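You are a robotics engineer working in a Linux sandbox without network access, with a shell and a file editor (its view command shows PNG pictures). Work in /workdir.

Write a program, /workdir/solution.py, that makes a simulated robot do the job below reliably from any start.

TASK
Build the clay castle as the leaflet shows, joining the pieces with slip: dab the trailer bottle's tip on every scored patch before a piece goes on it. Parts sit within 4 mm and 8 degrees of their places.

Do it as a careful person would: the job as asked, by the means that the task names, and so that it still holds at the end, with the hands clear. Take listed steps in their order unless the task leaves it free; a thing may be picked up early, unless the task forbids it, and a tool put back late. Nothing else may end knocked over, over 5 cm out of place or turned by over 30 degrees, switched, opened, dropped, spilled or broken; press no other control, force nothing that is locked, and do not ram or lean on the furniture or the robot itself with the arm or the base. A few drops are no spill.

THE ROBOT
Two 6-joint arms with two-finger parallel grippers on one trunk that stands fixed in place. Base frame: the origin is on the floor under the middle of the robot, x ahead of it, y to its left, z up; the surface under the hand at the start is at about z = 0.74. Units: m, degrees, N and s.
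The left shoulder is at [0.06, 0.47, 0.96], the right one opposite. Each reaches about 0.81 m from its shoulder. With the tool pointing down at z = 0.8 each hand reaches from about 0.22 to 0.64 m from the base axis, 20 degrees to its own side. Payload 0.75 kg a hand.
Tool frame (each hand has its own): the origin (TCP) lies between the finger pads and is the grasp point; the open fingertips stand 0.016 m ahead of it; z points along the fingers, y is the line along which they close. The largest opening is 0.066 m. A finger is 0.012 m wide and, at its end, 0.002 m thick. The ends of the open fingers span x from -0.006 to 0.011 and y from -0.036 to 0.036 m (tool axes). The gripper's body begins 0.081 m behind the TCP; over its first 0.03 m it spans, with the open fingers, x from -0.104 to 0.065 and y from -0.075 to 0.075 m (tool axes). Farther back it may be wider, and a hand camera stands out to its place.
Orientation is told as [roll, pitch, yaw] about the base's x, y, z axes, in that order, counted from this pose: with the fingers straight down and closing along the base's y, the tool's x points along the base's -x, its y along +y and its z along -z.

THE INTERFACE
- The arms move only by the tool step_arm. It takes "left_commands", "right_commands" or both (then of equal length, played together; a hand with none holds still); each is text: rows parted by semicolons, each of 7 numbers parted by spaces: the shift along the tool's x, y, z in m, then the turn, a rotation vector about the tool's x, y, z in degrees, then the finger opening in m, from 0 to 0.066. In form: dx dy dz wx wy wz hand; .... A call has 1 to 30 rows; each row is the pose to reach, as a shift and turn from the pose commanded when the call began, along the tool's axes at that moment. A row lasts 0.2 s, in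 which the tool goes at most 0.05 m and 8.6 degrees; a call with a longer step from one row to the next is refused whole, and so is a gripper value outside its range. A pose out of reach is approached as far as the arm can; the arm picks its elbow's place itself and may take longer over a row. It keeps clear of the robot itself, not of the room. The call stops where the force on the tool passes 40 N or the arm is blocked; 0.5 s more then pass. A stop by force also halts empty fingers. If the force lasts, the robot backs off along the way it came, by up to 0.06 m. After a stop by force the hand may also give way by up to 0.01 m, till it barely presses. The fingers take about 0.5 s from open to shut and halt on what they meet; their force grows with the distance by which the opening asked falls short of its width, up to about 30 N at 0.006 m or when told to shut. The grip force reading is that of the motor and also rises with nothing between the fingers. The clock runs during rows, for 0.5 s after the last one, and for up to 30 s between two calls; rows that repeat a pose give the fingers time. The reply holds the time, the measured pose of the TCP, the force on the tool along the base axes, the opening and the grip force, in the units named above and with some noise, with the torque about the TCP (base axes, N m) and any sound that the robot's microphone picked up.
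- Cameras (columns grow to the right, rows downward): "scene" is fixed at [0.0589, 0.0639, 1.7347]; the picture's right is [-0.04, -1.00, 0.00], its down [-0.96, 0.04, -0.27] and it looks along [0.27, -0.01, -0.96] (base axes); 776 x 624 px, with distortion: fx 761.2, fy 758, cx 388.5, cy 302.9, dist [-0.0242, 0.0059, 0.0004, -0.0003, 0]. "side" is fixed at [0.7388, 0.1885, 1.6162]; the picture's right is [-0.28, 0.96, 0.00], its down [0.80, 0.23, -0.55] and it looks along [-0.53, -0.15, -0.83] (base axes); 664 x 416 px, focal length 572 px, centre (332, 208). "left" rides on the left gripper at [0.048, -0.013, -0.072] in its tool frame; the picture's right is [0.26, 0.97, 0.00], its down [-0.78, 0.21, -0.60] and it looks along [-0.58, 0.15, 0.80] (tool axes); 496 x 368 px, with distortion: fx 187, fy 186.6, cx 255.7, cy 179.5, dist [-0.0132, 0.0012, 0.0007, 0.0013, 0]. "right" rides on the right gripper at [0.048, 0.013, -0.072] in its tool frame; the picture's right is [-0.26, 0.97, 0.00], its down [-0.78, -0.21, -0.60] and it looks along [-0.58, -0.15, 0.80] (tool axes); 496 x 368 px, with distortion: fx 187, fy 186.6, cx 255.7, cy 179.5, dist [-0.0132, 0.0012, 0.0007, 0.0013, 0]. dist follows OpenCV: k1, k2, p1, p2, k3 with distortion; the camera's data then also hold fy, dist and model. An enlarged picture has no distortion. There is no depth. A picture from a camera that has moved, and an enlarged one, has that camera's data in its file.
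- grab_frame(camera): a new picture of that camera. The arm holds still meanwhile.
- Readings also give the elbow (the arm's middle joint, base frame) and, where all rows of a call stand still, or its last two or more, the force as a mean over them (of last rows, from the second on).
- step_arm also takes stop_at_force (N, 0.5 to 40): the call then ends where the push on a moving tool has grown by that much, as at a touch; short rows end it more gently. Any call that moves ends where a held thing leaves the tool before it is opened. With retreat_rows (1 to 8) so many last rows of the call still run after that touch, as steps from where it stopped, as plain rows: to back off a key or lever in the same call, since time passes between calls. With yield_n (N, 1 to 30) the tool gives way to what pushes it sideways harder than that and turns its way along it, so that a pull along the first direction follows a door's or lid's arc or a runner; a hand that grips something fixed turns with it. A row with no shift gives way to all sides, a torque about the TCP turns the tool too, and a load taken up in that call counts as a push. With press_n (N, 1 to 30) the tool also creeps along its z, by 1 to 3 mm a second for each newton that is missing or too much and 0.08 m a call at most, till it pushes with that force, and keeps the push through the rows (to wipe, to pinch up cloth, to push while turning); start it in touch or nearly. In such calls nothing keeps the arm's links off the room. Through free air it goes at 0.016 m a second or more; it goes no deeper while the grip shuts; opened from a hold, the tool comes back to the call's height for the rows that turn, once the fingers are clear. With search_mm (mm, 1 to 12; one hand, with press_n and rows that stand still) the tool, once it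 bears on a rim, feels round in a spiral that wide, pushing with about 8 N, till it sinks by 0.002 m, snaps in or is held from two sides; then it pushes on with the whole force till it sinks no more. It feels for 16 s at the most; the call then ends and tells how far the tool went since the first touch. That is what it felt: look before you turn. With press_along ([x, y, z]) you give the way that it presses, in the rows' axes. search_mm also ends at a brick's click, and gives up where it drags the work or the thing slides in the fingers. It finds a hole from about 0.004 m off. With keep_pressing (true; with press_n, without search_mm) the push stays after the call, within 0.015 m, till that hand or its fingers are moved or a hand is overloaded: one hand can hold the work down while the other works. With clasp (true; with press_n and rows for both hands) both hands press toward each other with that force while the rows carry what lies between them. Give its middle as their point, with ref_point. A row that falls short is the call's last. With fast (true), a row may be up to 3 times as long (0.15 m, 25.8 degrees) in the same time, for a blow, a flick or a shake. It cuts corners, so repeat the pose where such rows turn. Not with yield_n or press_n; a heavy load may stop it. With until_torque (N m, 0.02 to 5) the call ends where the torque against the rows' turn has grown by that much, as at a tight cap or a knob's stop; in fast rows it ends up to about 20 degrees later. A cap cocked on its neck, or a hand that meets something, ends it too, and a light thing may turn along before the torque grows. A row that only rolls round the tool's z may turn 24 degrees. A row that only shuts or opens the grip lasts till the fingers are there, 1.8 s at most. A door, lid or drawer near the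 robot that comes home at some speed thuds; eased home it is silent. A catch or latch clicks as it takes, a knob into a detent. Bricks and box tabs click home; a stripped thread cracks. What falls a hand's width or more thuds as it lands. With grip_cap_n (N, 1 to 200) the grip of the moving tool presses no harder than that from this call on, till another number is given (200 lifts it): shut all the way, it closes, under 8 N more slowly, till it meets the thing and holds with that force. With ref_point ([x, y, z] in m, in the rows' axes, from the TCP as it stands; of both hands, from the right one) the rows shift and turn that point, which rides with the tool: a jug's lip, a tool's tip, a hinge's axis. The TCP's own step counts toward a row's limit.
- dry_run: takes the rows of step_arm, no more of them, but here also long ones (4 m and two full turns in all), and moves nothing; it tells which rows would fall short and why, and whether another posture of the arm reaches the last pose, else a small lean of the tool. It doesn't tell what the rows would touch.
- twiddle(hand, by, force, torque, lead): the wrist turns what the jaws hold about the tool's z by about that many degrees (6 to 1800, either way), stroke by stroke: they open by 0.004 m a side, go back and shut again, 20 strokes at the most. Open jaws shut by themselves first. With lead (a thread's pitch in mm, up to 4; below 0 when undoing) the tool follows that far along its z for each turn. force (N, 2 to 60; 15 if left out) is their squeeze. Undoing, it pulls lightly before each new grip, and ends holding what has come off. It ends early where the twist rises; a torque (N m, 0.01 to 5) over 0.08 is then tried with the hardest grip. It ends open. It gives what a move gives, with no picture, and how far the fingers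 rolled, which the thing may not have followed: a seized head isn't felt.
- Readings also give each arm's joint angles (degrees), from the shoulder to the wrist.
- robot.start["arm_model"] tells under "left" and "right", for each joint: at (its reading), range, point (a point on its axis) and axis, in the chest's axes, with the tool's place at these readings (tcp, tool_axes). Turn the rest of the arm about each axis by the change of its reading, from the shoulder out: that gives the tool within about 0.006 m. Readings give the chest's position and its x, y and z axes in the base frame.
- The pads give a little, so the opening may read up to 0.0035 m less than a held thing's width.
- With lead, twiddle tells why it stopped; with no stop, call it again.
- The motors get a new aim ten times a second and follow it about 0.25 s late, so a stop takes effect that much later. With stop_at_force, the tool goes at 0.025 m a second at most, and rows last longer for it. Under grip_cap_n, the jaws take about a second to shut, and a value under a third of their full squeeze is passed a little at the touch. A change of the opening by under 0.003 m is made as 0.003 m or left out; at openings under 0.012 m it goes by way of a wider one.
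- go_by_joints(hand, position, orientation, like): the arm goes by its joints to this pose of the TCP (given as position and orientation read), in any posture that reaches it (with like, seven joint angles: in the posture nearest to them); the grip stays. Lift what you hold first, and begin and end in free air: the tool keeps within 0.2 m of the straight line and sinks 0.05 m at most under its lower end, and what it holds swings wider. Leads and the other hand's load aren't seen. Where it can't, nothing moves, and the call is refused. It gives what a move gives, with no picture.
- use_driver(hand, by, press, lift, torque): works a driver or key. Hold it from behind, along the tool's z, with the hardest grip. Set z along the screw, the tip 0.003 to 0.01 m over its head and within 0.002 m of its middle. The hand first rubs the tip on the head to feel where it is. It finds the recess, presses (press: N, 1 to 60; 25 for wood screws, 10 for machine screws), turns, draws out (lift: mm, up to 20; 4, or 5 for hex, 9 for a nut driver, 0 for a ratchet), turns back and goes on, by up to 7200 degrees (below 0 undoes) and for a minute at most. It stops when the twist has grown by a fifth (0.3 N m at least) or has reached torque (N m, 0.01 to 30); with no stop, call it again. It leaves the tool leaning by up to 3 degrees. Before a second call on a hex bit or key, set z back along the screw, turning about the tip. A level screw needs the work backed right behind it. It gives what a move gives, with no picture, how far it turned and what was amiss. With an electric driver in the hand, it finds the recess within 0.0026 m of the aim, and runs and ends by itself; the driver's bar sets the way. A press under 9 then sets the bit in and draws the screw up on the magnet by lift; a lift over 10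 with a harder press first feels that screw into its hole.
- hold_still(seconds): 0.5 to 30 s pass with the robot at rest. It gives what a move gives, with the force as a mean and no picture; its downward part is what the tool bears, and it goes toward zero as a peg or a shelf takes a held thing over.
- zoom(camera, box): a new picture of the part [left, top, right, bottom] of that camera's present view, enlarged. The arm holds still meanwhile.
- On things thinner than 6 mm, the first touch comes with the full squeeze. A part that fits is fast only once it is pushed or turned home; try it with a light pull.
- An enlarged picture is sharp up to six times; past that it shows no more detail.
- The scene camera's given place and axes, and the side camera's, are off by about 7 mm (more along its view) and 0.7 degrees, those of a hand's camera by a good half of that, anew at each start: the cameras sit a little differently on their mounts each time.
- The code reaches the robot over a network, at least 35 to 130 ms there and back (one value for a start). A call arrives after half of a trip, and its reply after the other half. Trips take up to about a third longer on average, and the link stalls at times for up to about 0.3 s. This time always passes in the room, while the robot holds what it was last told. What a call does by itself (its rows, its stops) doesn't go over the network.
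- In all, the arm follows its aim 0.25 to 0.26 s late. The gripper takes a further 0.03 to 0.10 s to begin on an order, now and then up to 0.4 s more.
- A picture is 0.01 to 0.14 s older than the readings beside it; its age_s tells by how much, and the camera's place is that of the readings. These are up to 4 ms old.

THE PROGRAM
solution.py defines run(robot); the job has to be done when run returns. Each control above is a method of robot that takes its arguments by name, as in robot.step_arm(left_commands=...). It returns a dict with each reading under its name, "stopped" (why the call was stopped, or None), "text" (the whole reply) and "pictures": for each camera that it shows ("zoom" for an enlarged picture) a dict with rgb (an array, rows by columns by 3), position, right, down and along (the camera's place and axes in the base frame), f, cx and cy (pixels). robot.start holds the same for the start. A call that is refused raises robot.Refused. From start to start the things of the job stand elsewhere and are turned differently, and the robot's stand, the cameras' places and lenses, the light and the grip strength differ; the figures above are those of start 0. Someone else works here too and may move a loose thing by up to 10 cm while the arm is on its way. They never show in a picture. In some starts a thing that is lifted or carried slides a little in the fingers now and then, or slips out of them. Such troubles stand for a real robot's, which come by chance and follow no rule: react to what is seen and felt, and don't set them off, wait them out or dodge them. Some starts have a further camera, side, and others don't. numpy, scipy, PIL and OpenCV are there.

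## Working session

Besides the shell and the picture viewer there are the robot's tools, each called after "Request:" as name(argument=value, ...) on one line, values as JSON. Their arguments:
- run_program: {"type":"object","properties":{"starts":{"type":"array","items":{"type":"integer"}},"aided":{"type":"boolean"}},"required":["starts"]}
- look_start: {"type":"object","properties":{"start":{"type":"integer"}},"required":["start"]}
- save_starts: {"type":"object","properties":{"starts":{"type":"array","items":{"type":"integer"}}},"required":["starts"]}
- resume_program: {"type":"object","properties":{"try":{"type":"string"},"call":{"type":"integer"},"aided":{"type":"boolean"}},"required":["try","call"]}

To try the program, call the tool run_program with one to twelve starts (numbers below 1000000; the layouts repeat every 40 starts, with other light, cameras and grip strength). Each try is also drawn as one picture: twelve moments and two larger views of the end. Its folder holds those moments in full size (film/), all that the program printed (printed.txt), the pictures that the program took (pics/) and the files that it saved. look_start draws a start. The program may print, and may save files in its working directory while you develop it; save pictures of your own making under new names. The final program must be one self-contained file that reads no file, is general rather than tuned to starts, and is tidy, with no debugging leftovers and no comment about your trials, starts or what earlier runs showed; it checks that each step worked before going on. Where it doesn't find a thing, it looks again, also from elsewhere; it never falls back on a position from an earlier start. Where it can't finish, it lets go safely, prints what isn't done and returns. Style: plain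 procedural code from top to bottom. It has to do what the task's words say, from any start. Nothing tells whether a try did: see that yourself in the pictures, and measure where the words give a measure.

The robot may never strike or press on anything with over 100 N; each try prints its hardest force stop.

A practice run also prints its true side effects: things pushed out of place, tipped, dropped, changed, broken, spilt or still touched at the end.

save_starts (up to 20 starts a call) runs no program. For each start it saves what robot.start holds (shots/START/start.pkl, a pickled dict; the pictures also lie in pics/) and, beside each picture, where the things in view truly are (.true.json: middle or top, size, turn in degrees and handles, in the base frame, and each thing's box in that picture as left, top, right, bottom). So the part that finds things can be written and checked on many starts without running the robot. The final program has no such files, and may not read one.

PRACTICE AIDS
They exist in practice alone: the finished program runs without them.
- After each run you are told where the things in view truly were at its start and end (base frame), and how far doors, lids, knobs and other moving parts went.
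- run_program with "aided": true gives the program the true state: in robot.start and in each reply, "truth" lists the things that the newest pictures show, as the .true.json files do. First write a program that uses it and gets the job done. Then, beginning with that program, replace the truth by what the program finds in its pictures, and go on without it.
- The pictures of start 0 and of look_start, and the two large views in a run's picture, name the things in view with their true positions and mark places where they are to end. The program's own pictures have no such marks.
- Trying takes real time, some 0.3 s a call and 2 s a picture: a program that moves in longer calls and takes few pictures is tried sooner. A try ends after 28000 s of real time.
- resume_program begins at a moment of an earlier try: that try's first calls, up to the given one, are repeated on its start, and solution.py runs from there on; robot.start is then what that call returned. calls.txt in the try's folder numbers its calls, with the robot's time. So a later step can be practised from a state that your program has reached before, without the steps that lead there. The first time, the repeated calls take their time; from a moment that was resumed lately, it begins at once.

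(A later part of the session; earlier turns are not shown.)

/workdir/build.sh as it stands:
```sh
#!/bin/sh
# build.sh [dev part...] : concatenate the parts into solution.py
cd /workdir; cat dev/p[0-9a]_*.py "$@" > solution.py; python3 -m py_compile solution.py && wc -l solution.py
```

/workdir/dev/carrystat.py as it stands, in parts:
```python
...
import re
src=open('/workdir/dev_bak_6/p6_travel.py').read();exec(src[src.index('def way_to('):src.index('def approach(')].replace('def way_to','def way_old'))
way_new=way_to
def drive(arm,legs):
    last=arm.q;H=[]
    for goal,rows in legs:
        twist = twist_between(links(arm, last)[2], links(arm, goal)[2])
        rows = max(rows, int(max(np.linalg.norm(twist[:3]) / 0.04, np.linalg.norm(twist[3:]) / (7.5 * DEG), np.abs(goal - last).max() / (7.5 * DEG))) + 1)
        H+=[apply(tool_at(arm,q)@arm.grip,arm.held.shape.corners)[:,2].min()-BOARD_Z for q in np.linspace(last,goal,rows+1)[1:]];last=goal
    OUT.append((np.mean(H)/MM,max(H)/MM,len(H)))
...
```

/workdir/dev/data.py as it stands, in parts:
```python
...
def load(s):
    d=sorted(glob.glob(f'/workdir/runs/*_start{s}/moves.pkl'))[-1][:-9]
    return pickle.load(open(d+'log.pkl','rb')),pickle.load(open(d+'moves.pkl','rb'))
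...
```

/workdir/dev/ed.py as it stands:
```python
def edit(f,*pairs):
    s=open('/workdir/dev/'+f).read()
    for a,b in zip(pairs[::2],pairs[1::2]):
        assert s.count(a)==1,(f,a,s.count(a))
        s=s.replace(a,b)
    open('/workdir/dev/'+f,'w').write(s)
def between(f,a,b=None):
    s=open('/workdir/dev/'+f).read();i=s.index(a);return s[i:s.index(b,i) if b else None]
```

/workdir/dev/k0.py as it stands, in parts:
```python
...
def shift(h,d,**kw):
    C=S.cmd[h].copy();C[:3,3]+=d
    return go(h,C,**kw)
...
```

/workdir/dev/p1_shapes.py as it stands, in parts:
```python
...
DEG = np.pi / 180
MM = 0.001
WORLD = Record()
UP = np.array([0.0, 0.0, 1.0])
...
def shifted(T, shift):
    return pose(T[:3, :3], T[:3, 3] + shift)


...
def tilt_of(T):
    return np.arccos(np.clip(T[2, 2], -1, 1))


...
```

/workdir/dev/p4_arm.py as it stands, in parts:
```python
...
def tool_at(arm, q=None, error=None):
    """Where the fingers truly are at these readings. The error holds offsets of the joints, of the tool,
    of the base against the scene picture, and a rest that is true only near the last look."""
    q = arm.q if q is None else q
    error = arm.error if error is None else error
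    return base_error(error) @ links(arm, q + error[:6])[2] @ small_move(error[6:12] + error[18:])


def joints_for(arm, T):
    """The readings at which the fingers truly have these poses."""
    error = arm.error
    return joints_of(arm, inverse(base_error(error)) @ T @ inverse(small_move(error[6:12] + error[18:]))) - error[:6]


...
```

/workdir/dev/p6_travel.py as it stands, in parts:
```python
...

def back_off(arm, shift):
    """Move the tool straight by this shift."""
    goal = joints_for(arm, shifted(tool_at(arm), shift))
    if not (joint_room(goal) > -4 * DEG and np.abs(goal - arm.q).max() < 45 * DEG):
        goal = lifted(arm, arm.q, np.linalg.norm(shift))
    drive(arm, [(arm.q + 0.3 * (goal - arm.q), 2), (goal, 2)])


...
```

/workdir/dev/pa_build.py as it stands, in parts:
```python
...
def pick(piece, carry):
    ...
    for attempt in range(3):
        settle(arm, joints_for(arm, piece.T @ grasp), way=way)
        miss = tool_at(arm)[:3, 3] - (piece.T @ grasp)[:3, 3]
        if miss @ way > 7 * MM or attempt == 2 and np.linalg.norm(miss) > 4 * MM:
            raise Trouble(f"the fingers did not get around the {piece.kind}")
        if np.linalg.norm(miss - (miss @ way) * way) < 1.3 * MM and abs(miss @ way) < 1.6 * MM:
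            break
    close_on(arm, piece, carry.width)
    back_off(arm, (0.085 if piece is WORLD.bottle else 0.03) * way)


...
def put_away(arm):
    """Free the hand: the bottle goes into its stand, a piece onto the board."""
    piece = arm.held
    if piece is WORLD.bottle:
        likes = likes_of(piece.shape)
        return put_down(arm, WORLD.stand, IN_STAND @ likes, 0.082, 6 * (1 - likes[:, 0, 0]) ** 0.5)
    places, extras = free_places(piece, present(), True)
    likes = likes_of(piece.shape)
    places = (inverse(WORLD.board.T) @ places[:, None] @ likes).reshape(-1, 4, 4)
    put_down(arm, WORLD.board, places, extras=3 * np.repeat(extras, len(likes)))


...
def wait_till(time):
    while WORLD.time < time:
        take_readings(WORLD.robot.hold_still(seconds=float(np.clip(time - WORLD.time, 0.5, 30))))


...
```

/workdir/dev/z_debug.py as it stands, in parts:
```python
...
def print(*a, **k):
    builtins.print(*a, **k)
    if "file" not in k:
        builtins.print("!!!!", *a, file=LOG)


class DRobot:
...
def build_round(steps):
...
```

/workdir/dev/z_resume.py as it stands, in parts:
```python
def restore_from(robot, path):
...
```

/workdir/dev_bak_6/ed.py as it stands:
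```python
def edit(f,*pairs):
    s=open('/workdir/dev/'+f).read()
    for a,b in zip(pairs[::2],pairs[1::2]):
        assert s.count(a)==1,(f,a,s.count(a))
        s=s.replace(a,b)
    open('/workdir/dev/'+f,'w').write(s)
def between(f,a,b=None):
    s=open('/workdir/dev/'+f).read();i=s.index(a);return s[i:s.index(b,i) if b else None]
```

```bash
cd /workdir/dev; cat ov.py | head -12; python3 ov.py 2 1 040_start108:122 040_start108:37 041_start112:16 042_start2032:16; sed -n 358,367p ../runs/040_start108/log.txt | cut -c1-150; grep -n "L01[5-8] \|L1[5-8] " -A6 ../runs/041_start112/log.txt | cut -c1-150 | head -24
```

```text
import sys,cv2,numpy as np,glob
sys.path.insert(0,'/workdir')
from mont import mont
# ov.py cols scale run:n run:n ...
ims=[]
for a in sys.argv[3:]:
    run,n=a.split(':');r,s=run.split('_');f=glob.glob('/workdir/runs/%03d_start%s/[LP]%03d.jpg'%(int(r),s,int(n)))[0]
    im=(255*(cv2.imread(f)/255.)**.7).astype(np.uint8);cv2.putText(im,a,(5,20),0,.6,(0,255,255),2);ims.append(im)
mont(ims,'/tmp/a.png',int(sys.argv[1]),float(sys.argv[2]))
[  744 c400 p135] pick tower left tilt 12 at [477.  301.  773.3] cost 7.4
[  755 c402 p135]     settle miss [ 2.1 -2.8 -0.4][-0.6 -0.1 0. ] F [0.5, -0.1, 2.6]
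[  755 c403 p136] L122 l q0.95 0.1s tool[-0.1 0.2 -0.1][ 0. -0.1 -0. ] tower(152,0.97,0.88)[-0.3 0.3 0.6][-0.1 -0.4 -0.6]
[  757 c404 p136]     settle miss [-1.4 -0.8 0.1][-0.1 0.1 -0.1] F [1.6, 0.0, 2.5]
[  760 c405 p136]     settle miss [-1.5 0.5 -0.1][ 0.3 0.2 -0.3] F [0.3, 0.4, 1.3]
[  762 c406 p136]     settle miss [ 0.7 -0.2 -0.8][-0.1 -0.1 -0.2] F [1.5, -0.7, 2.9]
[  763 c407 p136]     fingers 0.0 -> 34.8
[  765 c408 p136] put_down tower on board
[  771 c409 p136]     settle miss [-0.3 1.9 1. ][ 0. -0.2 -0.2] F [1.1, -0.6, -0.4]
[  771 c410 p137] L123 l q0.89 0.1s tool[-0.1 -0. -0. ][0. 0. 0.] held(244)[-0.1 0.1 0.8][-0.2 0.4 -0.1] true-mine [-0.3  0.8  0.1]
32:[  118 c54 p24] L15 l q0.70 0.2s tool[-0.2 0.3 0.4][-0. 0. 0.] window wall(294,0.72,0.45)[-0.6 0.4 -0. ][0. 0. 0.1]
33-[  118 c54 p24]   route ->  4.0s
34-[  118 c54 p24] pick short wall left tilt 27 at [592.8 180.4 757.9] cost 26.5
35-[  126 c55 p24]     settle miss [0.9 0.7 0.3][-0.2 0.1 0.1] F [-1.0, 0.9, 1.6]
36:[  126 c56 p25] L16 l q0.75 0.1s tool[-0.3 -0.3 -0. ][ 0.  0.1 -0. ] short wall(217,0.77,0.64)[ 0.7 0. -1.7][-1. -2.1 1.4]
37-[  129 c57 p25]     settle miss [0.5 0. 0.5][-0.3 0.1 -0.2] F [0.7, -0.1, 2.5]
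38-[  131 c58 p25]     fingers 0.0 -> 30.7
39-[  132 c59 p25] put_down short wall on board
40-[  136 c60 p25]     settle miss [-0.3 -0.6 -0.5][-0.4 -0.1 -0.3] F [1.9, -1.8, 2.2]
41:[  136 c61 p26] L17 l q0.82/0.94 0.1s tool[-0.4 0. -0.6][-0.1 -0.1 0.1] held(256)[-0.4 0. -0.9][-0.1 0.5 -0.1] true-mine [-0.6 -0.   0.5]
42-[  140 c62 p26]     settle touch miss [ 0.7 -0.4 2.9][-0. -0.2 -0.1] F [0.8, -1.0, 3.2]
43-[  140 c62 p26]   touch_down -> 0.4 0.0s
44-[  142 c64 p26]     fingers 49.4 -> 49.8
45:[  143 c66 p27] L18 l q0.83 0.1s tool[-0.3 -0.1 0.4][ 0.1 -0.1 -0.1] short wall(225,0.85,0.73)[-0.7 -0.2 0. ][-0.  0.1 -0.3]
46-[  143 c66 p27] pick short wall right tilt 30 at [376.1  56.7 752.8] cost 19.4
47-[  160 c69 p27]     settle miss [-1.3 0.5 0.4][0.2 0. 0.4] F [1.2, 0.1, 1.3]
48-[  160 c70 p28] L19 r q0.86 0.2s tool[-0.6 0.7 0.7][ 0.3 -0.3 -0.1] short wall(221,0.88,0.83)[-0.  0.1 0. ][-0.  0.1 -0.1]
49-[  162 c71 p28]     settle miss [-0.4 -0.4 1.4][-0.  0.2 0.2] F [1.2, 1.1, 2.5]
50-[  164 c72 p28]     fingers 0.0 -> 30.7
51-[  165 c73 p28] put_down short wall on boardTraceback (most recent call last):
  File "/workdir/dev/ov.py", line 7, in <module>
    run,n=a.split(':');r,s=run.split('_');f=glob.glob('/workdir/runs/%03d_start%s/[LP]%03d.jpg'%(int(r),s,int(n)))[0]
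                                            ~~~~~~~~~~~~~~~~~~~~~~~~~~~~~~~~~~~~~~~~~~~~~~~~~~~~~~~~~~~~~~~~~~~~~~^^^
IndexError: list index out of range
```

View /tmp/a.png

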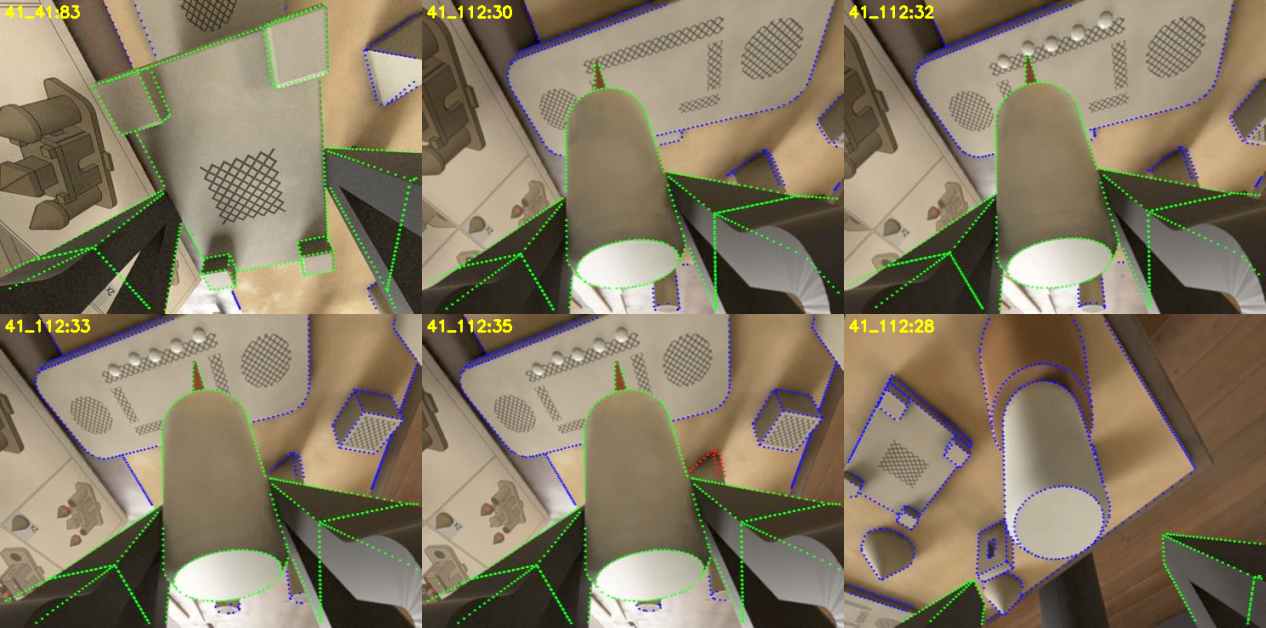

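```bash
cd /workdir/dev; python3 ov.py 2 1 40_108:122 40_108:37 41_112:16 42_2032:16; grep -n "L1[5-8] " -A3 ../runs/042_start2032/log.txt | cut -c1-150 | head -8; python3 - <<'EOF'
import json
T=json.load(open('../truth_all.json'))
for k in ('28','32'):
    for t in T[k]:
        if t.get('tilt',0)>3: print(k,t['name'],t['centre'],t['yaw'],t['tilt'])
EOF
```

```text
35:[  116 c53 p23] L15 l q0.89 0.1s tool[ 0.1 -0.2 -0.3][0. 0.1 0.1] short wall(198,0.91,0.86)[ 0.3 0.1 -0.6][-1.3 -1.1 0.6]
36-[  118 c54 p23]     settle miss [-0.2 1.3 0.3][-0.1 0.1 0.2] F [3.0, -0.6, 2.9]
37-[  121 c55 p23]     settle miss [-1.2 2.3 1.5][ 0. -0.  0.1] F [1.6, -1.0, 2.1]
38-[  123 c56 p23]     settle miss [-0.5 -0.4 -1.1][-0.1 -0.1 -0.2] F [3.2, -0.4, 1.5]
--
42:[  130 c60 p24] L16 l q0.83/1.07 0.2s tool[-0.1 0.1 -0.1][-0.1 0.  0. ] held(227)[ 0.6 -0. -1.3][-0.3 0.8 -0.4] 
43-[  133 c61 p24]     settle touch miss [-0.5 -0.8 2.6][-0.1 0.2 -0.1] F [-0.6, 1.8, 5.1]
44-[  133 c61 p24]   touch_down -> 0.1 0.0s
28 round tower [0.526, 0.287, 0.768] -120.0 98
28 short wall [0.359, 0.356, 0.744] -169.0 90
28 wire scoring tool [0.518, 0.259, 0.746] -86.0 37
32 short wall [0.634, 0.193, 0.757] 97.0 92
32 wire scoring tool [0.626, 0.209, 0.746] -86.0 34
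```

View /tmp/a.png

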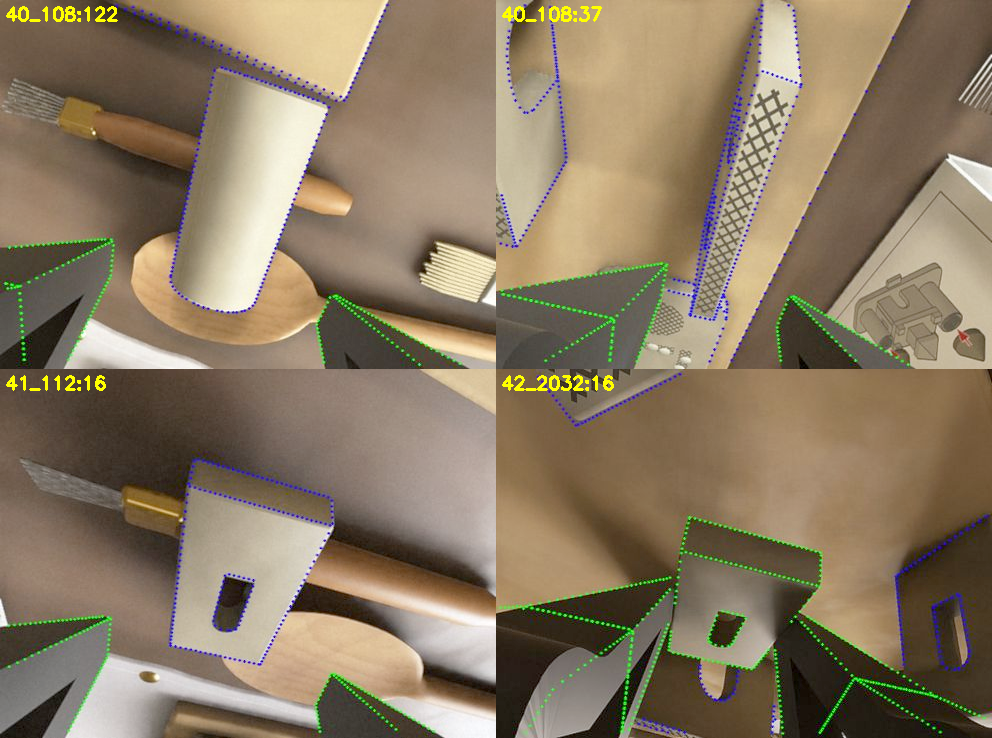

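```bash
cd /workdir/dev; cat z_resume.py x3.py; ls ../runs/040_start108/W*
```

```text
def restore_from(robot, path):
    class U(pickle.Unpickler):
        def persistent_load(s, p):
            return {'robot': lambda: robot, 'shape': lambda: SHAPES[p[1]], 'rgb': lambda: None,
                    'fixed': lambda: {'platform': PLATFORM, 'table': TABLE}[p[1]]}[p[0]]()

        def find_class(s, module, name):
            return Record if name in ("Record", "SimpleNamespace") else super().find_class(module, name)
    raw = open(path, "rb").read()
    if "/W" not in path:
        raw = pickle.loads(raw)[0]
    w, extra = U(io.BytesIO(raw)).load()
    vars(WORLD).clear()
    vars(WORLD).update(w)
    SHAPES["floor"] = WORLD.floor.shape
    return extra


def run(robot):
    robot = DRobot(robot)
    restore_from(robot, "/workdir/runs/033_start66/L023.pkl")
    arm = WORLD.arms[1]
    for step in WORLD.rounds[0] + WORLD.rounds[3][1:]:
        for patch in step.patches:
            dab_patch(arm, patch.spots)
../runs/040_start108/W0028.pkl
../runs/040_start108/W0137.pkl
../runs/040_start108/W0214.pkl
../runs/040_start108/W0279.pkl
../runs/040_start108/W0347.pkl
../runs/040_start108/W0400.pkl
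../runs/040_start108/W0547.pkl
../runs/040_start108/Wend.pkl
```

```bash
cd /workdir/dev; cat > x4.py <<'EOF'


def tell(arm, label):
    tr = WORLD.robot.grab_frame(camera=arm.name)["truth"]
    print(label, "tool", (tool_at(arm)[:3, 3] / MM).round(1), *[
        f"{t['name'][:5]} {[round(c * 1000) for c in t['centre']]} {t['yaw']:.0f}/{t['tilt']}" for t in tr
        if "scoring" in t["name"] or "tower" in t["name"] and t["centre"][1] > 0.25])


_s2, _f2 = settle, set_fingers


def settle(arm, *a, **k):
    r = _s2(arm, *a, **k)
    tell(arm, "settled")
    return r


def set_fingers(arm, opening):
    _f2(arm, opening)
    tell(arm, "fingers")
    if opening == 0:
        start, q0 = tool_at(arm), arm.q
        goal = joints_for(arm, shifted(start, 0.03 * UP))
        for share in SHARES:
            q = q0 + share * (goal - q0)
            drive(arm, [(q, 2)])
            tell(arm, f"lift {share}")
        raise Stop


SHARES = (0.05, 0.1, 0.2, 0.3, 0.6, 1.0)


def run(robot):
    robot = DRobot(robot)
    restore_from(robot, "/workdir/runs/040_start108/W0400.pkl")
    try:
        build_round(WORLD.rounds[3])
    except Stop:
        pass
EOF
cd ..; ./build.sh dev/z_debug.py dev/z_resume.py dev/x4.py
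```

```text
2783 solution.py
```

Request:
resume_program(try="040_start108", call=400, aided=true)

```text
start 108: the program ran to its end; ended at 770 s after 24 calls; force stops 0; side effects: castle tower0 is still touched; picture: runs/043_start108/film.png
truly, at the start (base frame, m): castle floor middle [0.418, -0.02, 0.753], turned -90.0 degrees; gate wall middle [0.373, 0.17, 0.776], turned -90.0 degrees; window wall middle [0.445, 0.155, 0.776], turned -90.0 degrees; short wall middle [0.268, -0.022, 0.776], turned -11.0 degrees; round tower middle [0.526, 0.287, 0.768], turned -120.0 degrees; cone roof middle [0.353, -0.166, 0.769], turned 65.0 degrees; short wall middle [0.359, 0.356, 0.744], turned -169.0 degrees; round tower middle [0.319, 0.178, 0.783], turned 107.0 degrees; cone roof middle [0.287, -0.23, 0.769], turned 86.0 degrees; battlement roof middle [0.46, -0.198, 0.758], turned 111.0 degrees; square turret middle [0.279, 0.1, 0.762], turned -56.0 degrees; pyramid spire middle [0.28, -0.071, 0.765], turned -157.0 degrees; clay pieces board middle [0.365, -0.02, 0.744], turned -90.0 degrees; slip trailer bottle middle [0.395, -0.305, 0.829], turned -90.0 degrees; wire scoring tool middle [0.518, 0.259, 0.746], turned -86.0 degrees; castle leaflet middle [0.622, -0.04, 0.873], turned -90.0 degrees
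truly, at the end (base frame, m): castle floor middle [0.415, -0.019, 0.753], turned -90.0 degrees; gate wall middle [0.399, -0.019, 0.786], turned 90.0 degrees; window wall middle [0.445, -0.019, 0.787], turned -89.0 degrees; short wall middle [0.422, 0.018, 0.786], turned 0.0 degrees; round tower middle [0.525, 0.287, 0.797], turned -120.0 degrees; cone roof middle [0.353, -0.166, 0.769], turned 65.0 degrees; short wall middle [0.422, -0.056, 0.786], turned 1.0 degrees; round tower middle [0.319, 0.178, 0.783], turned 107.0 degrees; cone roof middle [0.287, -0.23, 0.769], turned 86.0 degrees; battlement roof middle [0.421, -0.02, 0.824], turned -90.0 degrees; square turret middle [0.422, -0.02, 0.838], turned -90.0 degrees; pyramid spire middle [0.28, -0.071, 0.765], turned -157.0 degrees; wire scoring tool middle [0.519, 0.259, 0.746], turned -86.0 degrees; wooden spoon middle [0.547, 0.4, 0.747], turned -81.0 degrees; large clay slab middle [0.678, 0.305, 0.756], turned -85.0 degrees; slip brush middle [0.515, 0.47, 0.746], turned -86.0 degrees
settled tool [533.9 310.9 825.4] round [526, 287, 768] -120/98 wire  [518, 259, 746] -86/36
settled tool [530.  305.8 772.9] round [526, 287, 768] -120/98 wire  [518, 259, 746] -86/36
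settled tool [531.2 305.8 776.1] round [526, 287, 768] -120/98 wire  [518, 259, 746] -86/36
settled tool [532.2 305.1 773.8] round [526, 287, 768] -120/98 wire  [518, 259, 746] -86/36
fingers tool [531.5 305.6 772.6] round [526, 287, 768] -120/98 wire  [518, 258, 746] -86/36
lift 0.05 tool [530.  305.3 773. ] round [525, 287, 768] -122/98 wire  [517, 258, 746] -86/42
lift 0.1 tool [531.3 304.4 775.9] round [526, 286, 771] -120/98 wire  [519, 259, 746] -86/27
lift 0.2 tool [531.2 305.8 777.2] round [526, 287, 773] -120/98 wire  [519, 259, 746] -86/27
lift 0.3 tool [530.5 305.1 779.4] round [525, 287, 775] -122/98 wire  [519, 259, 746] -86/27
lift 0.6 tool [531.9 304.8 789.7] round [526, 287, 785] -120/98 wire  [519, 259, 746] -86/27
lift 1.0 tool [530.6 304.8 801.3] round [525, 287, 796] -120/98 wire  [519, 259, 746] -86/27
```

```bash
cd /workdir/dev; python3 - <<'EOF'
from ed import *
edit('p6_travel.py','''def back_off(arm, shift):
    """Move the tool straight by this shift."""
''','''def back_off(arm, shift, gently=False):
    """Move the tool straight by this shift."""
''','''    drive(arm, [(arm.q + 0.3 * (goal - arm.q), 2), (goal, 2)])
''','''    drive(arm, [(arm.q + share * (goal - arm.q), rows) for share, rows in [(0.17, 9)] * gently + [(0.3, 2), (1, 2)]])
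''')
edit('pa_build.py','''    back_off(arm, (0.085 if piece is WORLD.bottle else 0.03) * way)
''','''    # A tipped piece may lie on a round tool, which a brisk lift would set rolling.
    back_off(arm, (0.085 if piece is WORLD.bottle else 0.03) * way, gently=tilt_of(piece.T) > 40 * DEG)
''')
s=open('x4.py').read()
s=s[:s.index('_s2, _f2')]+'''_b2 = back_off


def back_off(arm, shift, gently=False):
    tell(arm, "closed")
    _b2(arm, shift, GENTLY)
    tell(arm, "lifted")
    wait_till(WORLD.time + 3)
    tell(arm, "later")
    raise Stop


GENTLY = True


'''+s[s.index('def run('):]
open('x4.py','w').write(s)
EOF
cd ..; ./build.sh dev/z_debug.py dev/z_resume.py dev/x4.py
```

```text
2774 solution.py
```

Request:
resume_program(try="040_start108", call=400, aided=true)

```text
start 108: the program ran to its end; ended at 768 s after 11 calls; force stops 0; side effects: castle tower0 is still touched; picture: runs/044_start108/film.png
truly, at the start (base frame, m): castle floor middle [0.418, -0.02, 0.753], turned -90.0 degrees; gate wall middle [0.373, 0.17, 0.776], turned -90.0 degrees; window wall middle [0.445, 0.155, 0.776], turned -90.0 degrees; short wall middle [0.268, -0.022, 0.776], turned -11.0 degrees; round tower middle [0.526, 0.287, 0.768], turned -120.0 degrees; cone roof middle [0.353, -0.166, 0.769], turned 65.0 degrees; short wall middle [0.359, 0.356, 0.744], turned -169.0 degrees; round tower middle [0.319, 0.178, 0.783], turned 107.0 degrees; cone roof middle [0.287, -0.23, 0.769], turned 86.0 degrees; battlement roof middle [0.46, -0.198, 0.758], turned 111.0 degrees; square turret middle [0.279, 0.1, 0.762], turned -56.0 degrees; pyramid spire middle [0.28, -0.071, 0.765], turned -157.0 degrees; clay pieces board middle [0.365, -0.02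, 0.744], turned -90.0 degrees; slip trailer bottle middle [0.395, -0.305, 0.829], turned -90.0 degrees; wire scoring tool middle [0.518, 0.259, 0.746], turned -86.0 degrees; castle leaflet middle [0.622, -0.04, 0.873], turned -90.0 degrees
truly, at the end (base frame, m): castle floor middle [0.415, -0.019, 0.753], turned -90.0 degrees; gate wall middle [0.399, -0.019, 0.786], turned 90.0 degrees; window wall middle [0.445, -0.019, 0.787], turned -89.0 degrees; short wall middle [0.422, 0.018, 0.786], turned 0.0 degrees; round tower middle [0.524, 0.29, 0.796], turned -120.0 degrees; cone roof middle [0.353, -0.166, 0.769], turned 65.0 degrees; round tower middle [0.319, 0.178, 0.783], turned 107.0 degrees; cone roof middle [0.287, -0.23, 0.769], turned 86.0 degrees; battlement roof middle [0.421, -0.02, 0.824], turned -90.0 degrees; square turret middle [0.422, -0.02, 0.838], turned -90.0 degrees; pyramid spire middle [0.28, -0.071, 0.765], turned -157.0 degrees; wire scoring tool middle [0.519, 0.258, 0.746], turned -86.0 degrees; wooden spoon middle [0.547, 0.4, 0.747], turned -81.0 degrees; large clay slab middle [0.678, 0.305, 0.756], turned -85.0 degrees; slip brush middle [0.515, 0.47, 0.746], turned -86.0 degrees; plywood work board middle [0.712, 0.385, 0.744], turned -88.0 degrees
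closed tool [530.8 305.3 774. ] round [526, 287, 768] -120/98 wire  [518, 258, 746] -86/37
lifted tool [528.8 308.3 800.8] round [524, 290, 795] -121/98 wire  [519, 258, 746] -86/27
later tool [529.  308.6 801.8] round [524, 290, 796] -120/98 wire  [519, 258, 746] -86/27
```

```bash
cd /workdir/dev; python3 - <<'EOF'
from ed import *
edit('pa_build.py','''    # A tipped piece may lie on a round tool, which a brisk lift would set rolling.
    back_off(arm, (0.085 if piece is WORLD.bottle else 0.03) * way, gently=tilt_of(piece.T) > 40 * DEG)
''','''    if piece is WORLD.bottle:
        back_off(arm, 0.085 * way)
    else:  # A piece that does not lie flat may rest on a round tool, which a brisk lift would set rolling.
        back_off(arm, 0.03 * way, gently=not piece.flat)
''')
EOF
grep -n "\.flat\b" p3*.py p5*.py p8*.py | cut -c1-170; cd ..; ./build.sh dev/z_debug.py
cd dev; export OMP_NUM_THREADS=1; timeout 500 python3 mock.py 1 12 2>&1 | tail -5
```

```text
p3_survey.py:136:    if thing.flat:
p3_survey.py:165:        thing.flat = how != "leaning"
p8_locate.py:66:    thing.sure = thing.flat = found.flat and off_board(WORLD.board, middle_of(thing)) < -0.012 and (
p8_locate.py:70:        if thing.flat:
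p8_locate.py:73:        thing.sure = thing.flat = True
p8_locate.py:86:            if check and thing.flat and miss_of(trial.T, thing.T)[0] > 4 * MM:
p8_locate.py:106:            bottle.T, bottle.lost, bottle.flat, bottle.sure = stand.T @ IN_STAND, False, False, True
2727 solution.py
== 1: 917s looks 130 age 163 cpu 36 route 0.6s cost 6.0 hits {'floor/bottle'}
   l:sho 20>20 l:sho 20>20 B20/121 r:win~ 50>50* 6 6 r:sho 20>20* 6 6 r:sho 0>0* 6 6 r:gat 40>40* 6 6 B20/121 r:roo 10>10* 6 6 B20/121 r:tur 10>10* 6 6 l:tow 10>10 B20/121 r:spi 10>10* 6 6 l:tow 50>50* 6 6 r:tow 10>10* 6 6 B20/121 r:con 20>20* 6 6 r:con 0>0* 6 6
== 12: 921s looks 126 age 162 cpu 41 route 2.3s cost 5.9 hits {'floor/bottle'}
   B20/121 l:win 0>0* 6 6 l:sho 0>0* 6 6 l:sho 10>10* 6 6 l:gat 0>0* 6 6 B20/121 r:roo 10>10* 6 6 B20/121 l:tur 20>20* 6 6 l:tow 33>60 B30/121 l:spi 10>10* 6 6 l:tow 10>10* 6 6 r:tow 10>10* 6 6 B20/121 l:con 20>20* 6 6 r:con 0>0* 6 6
```

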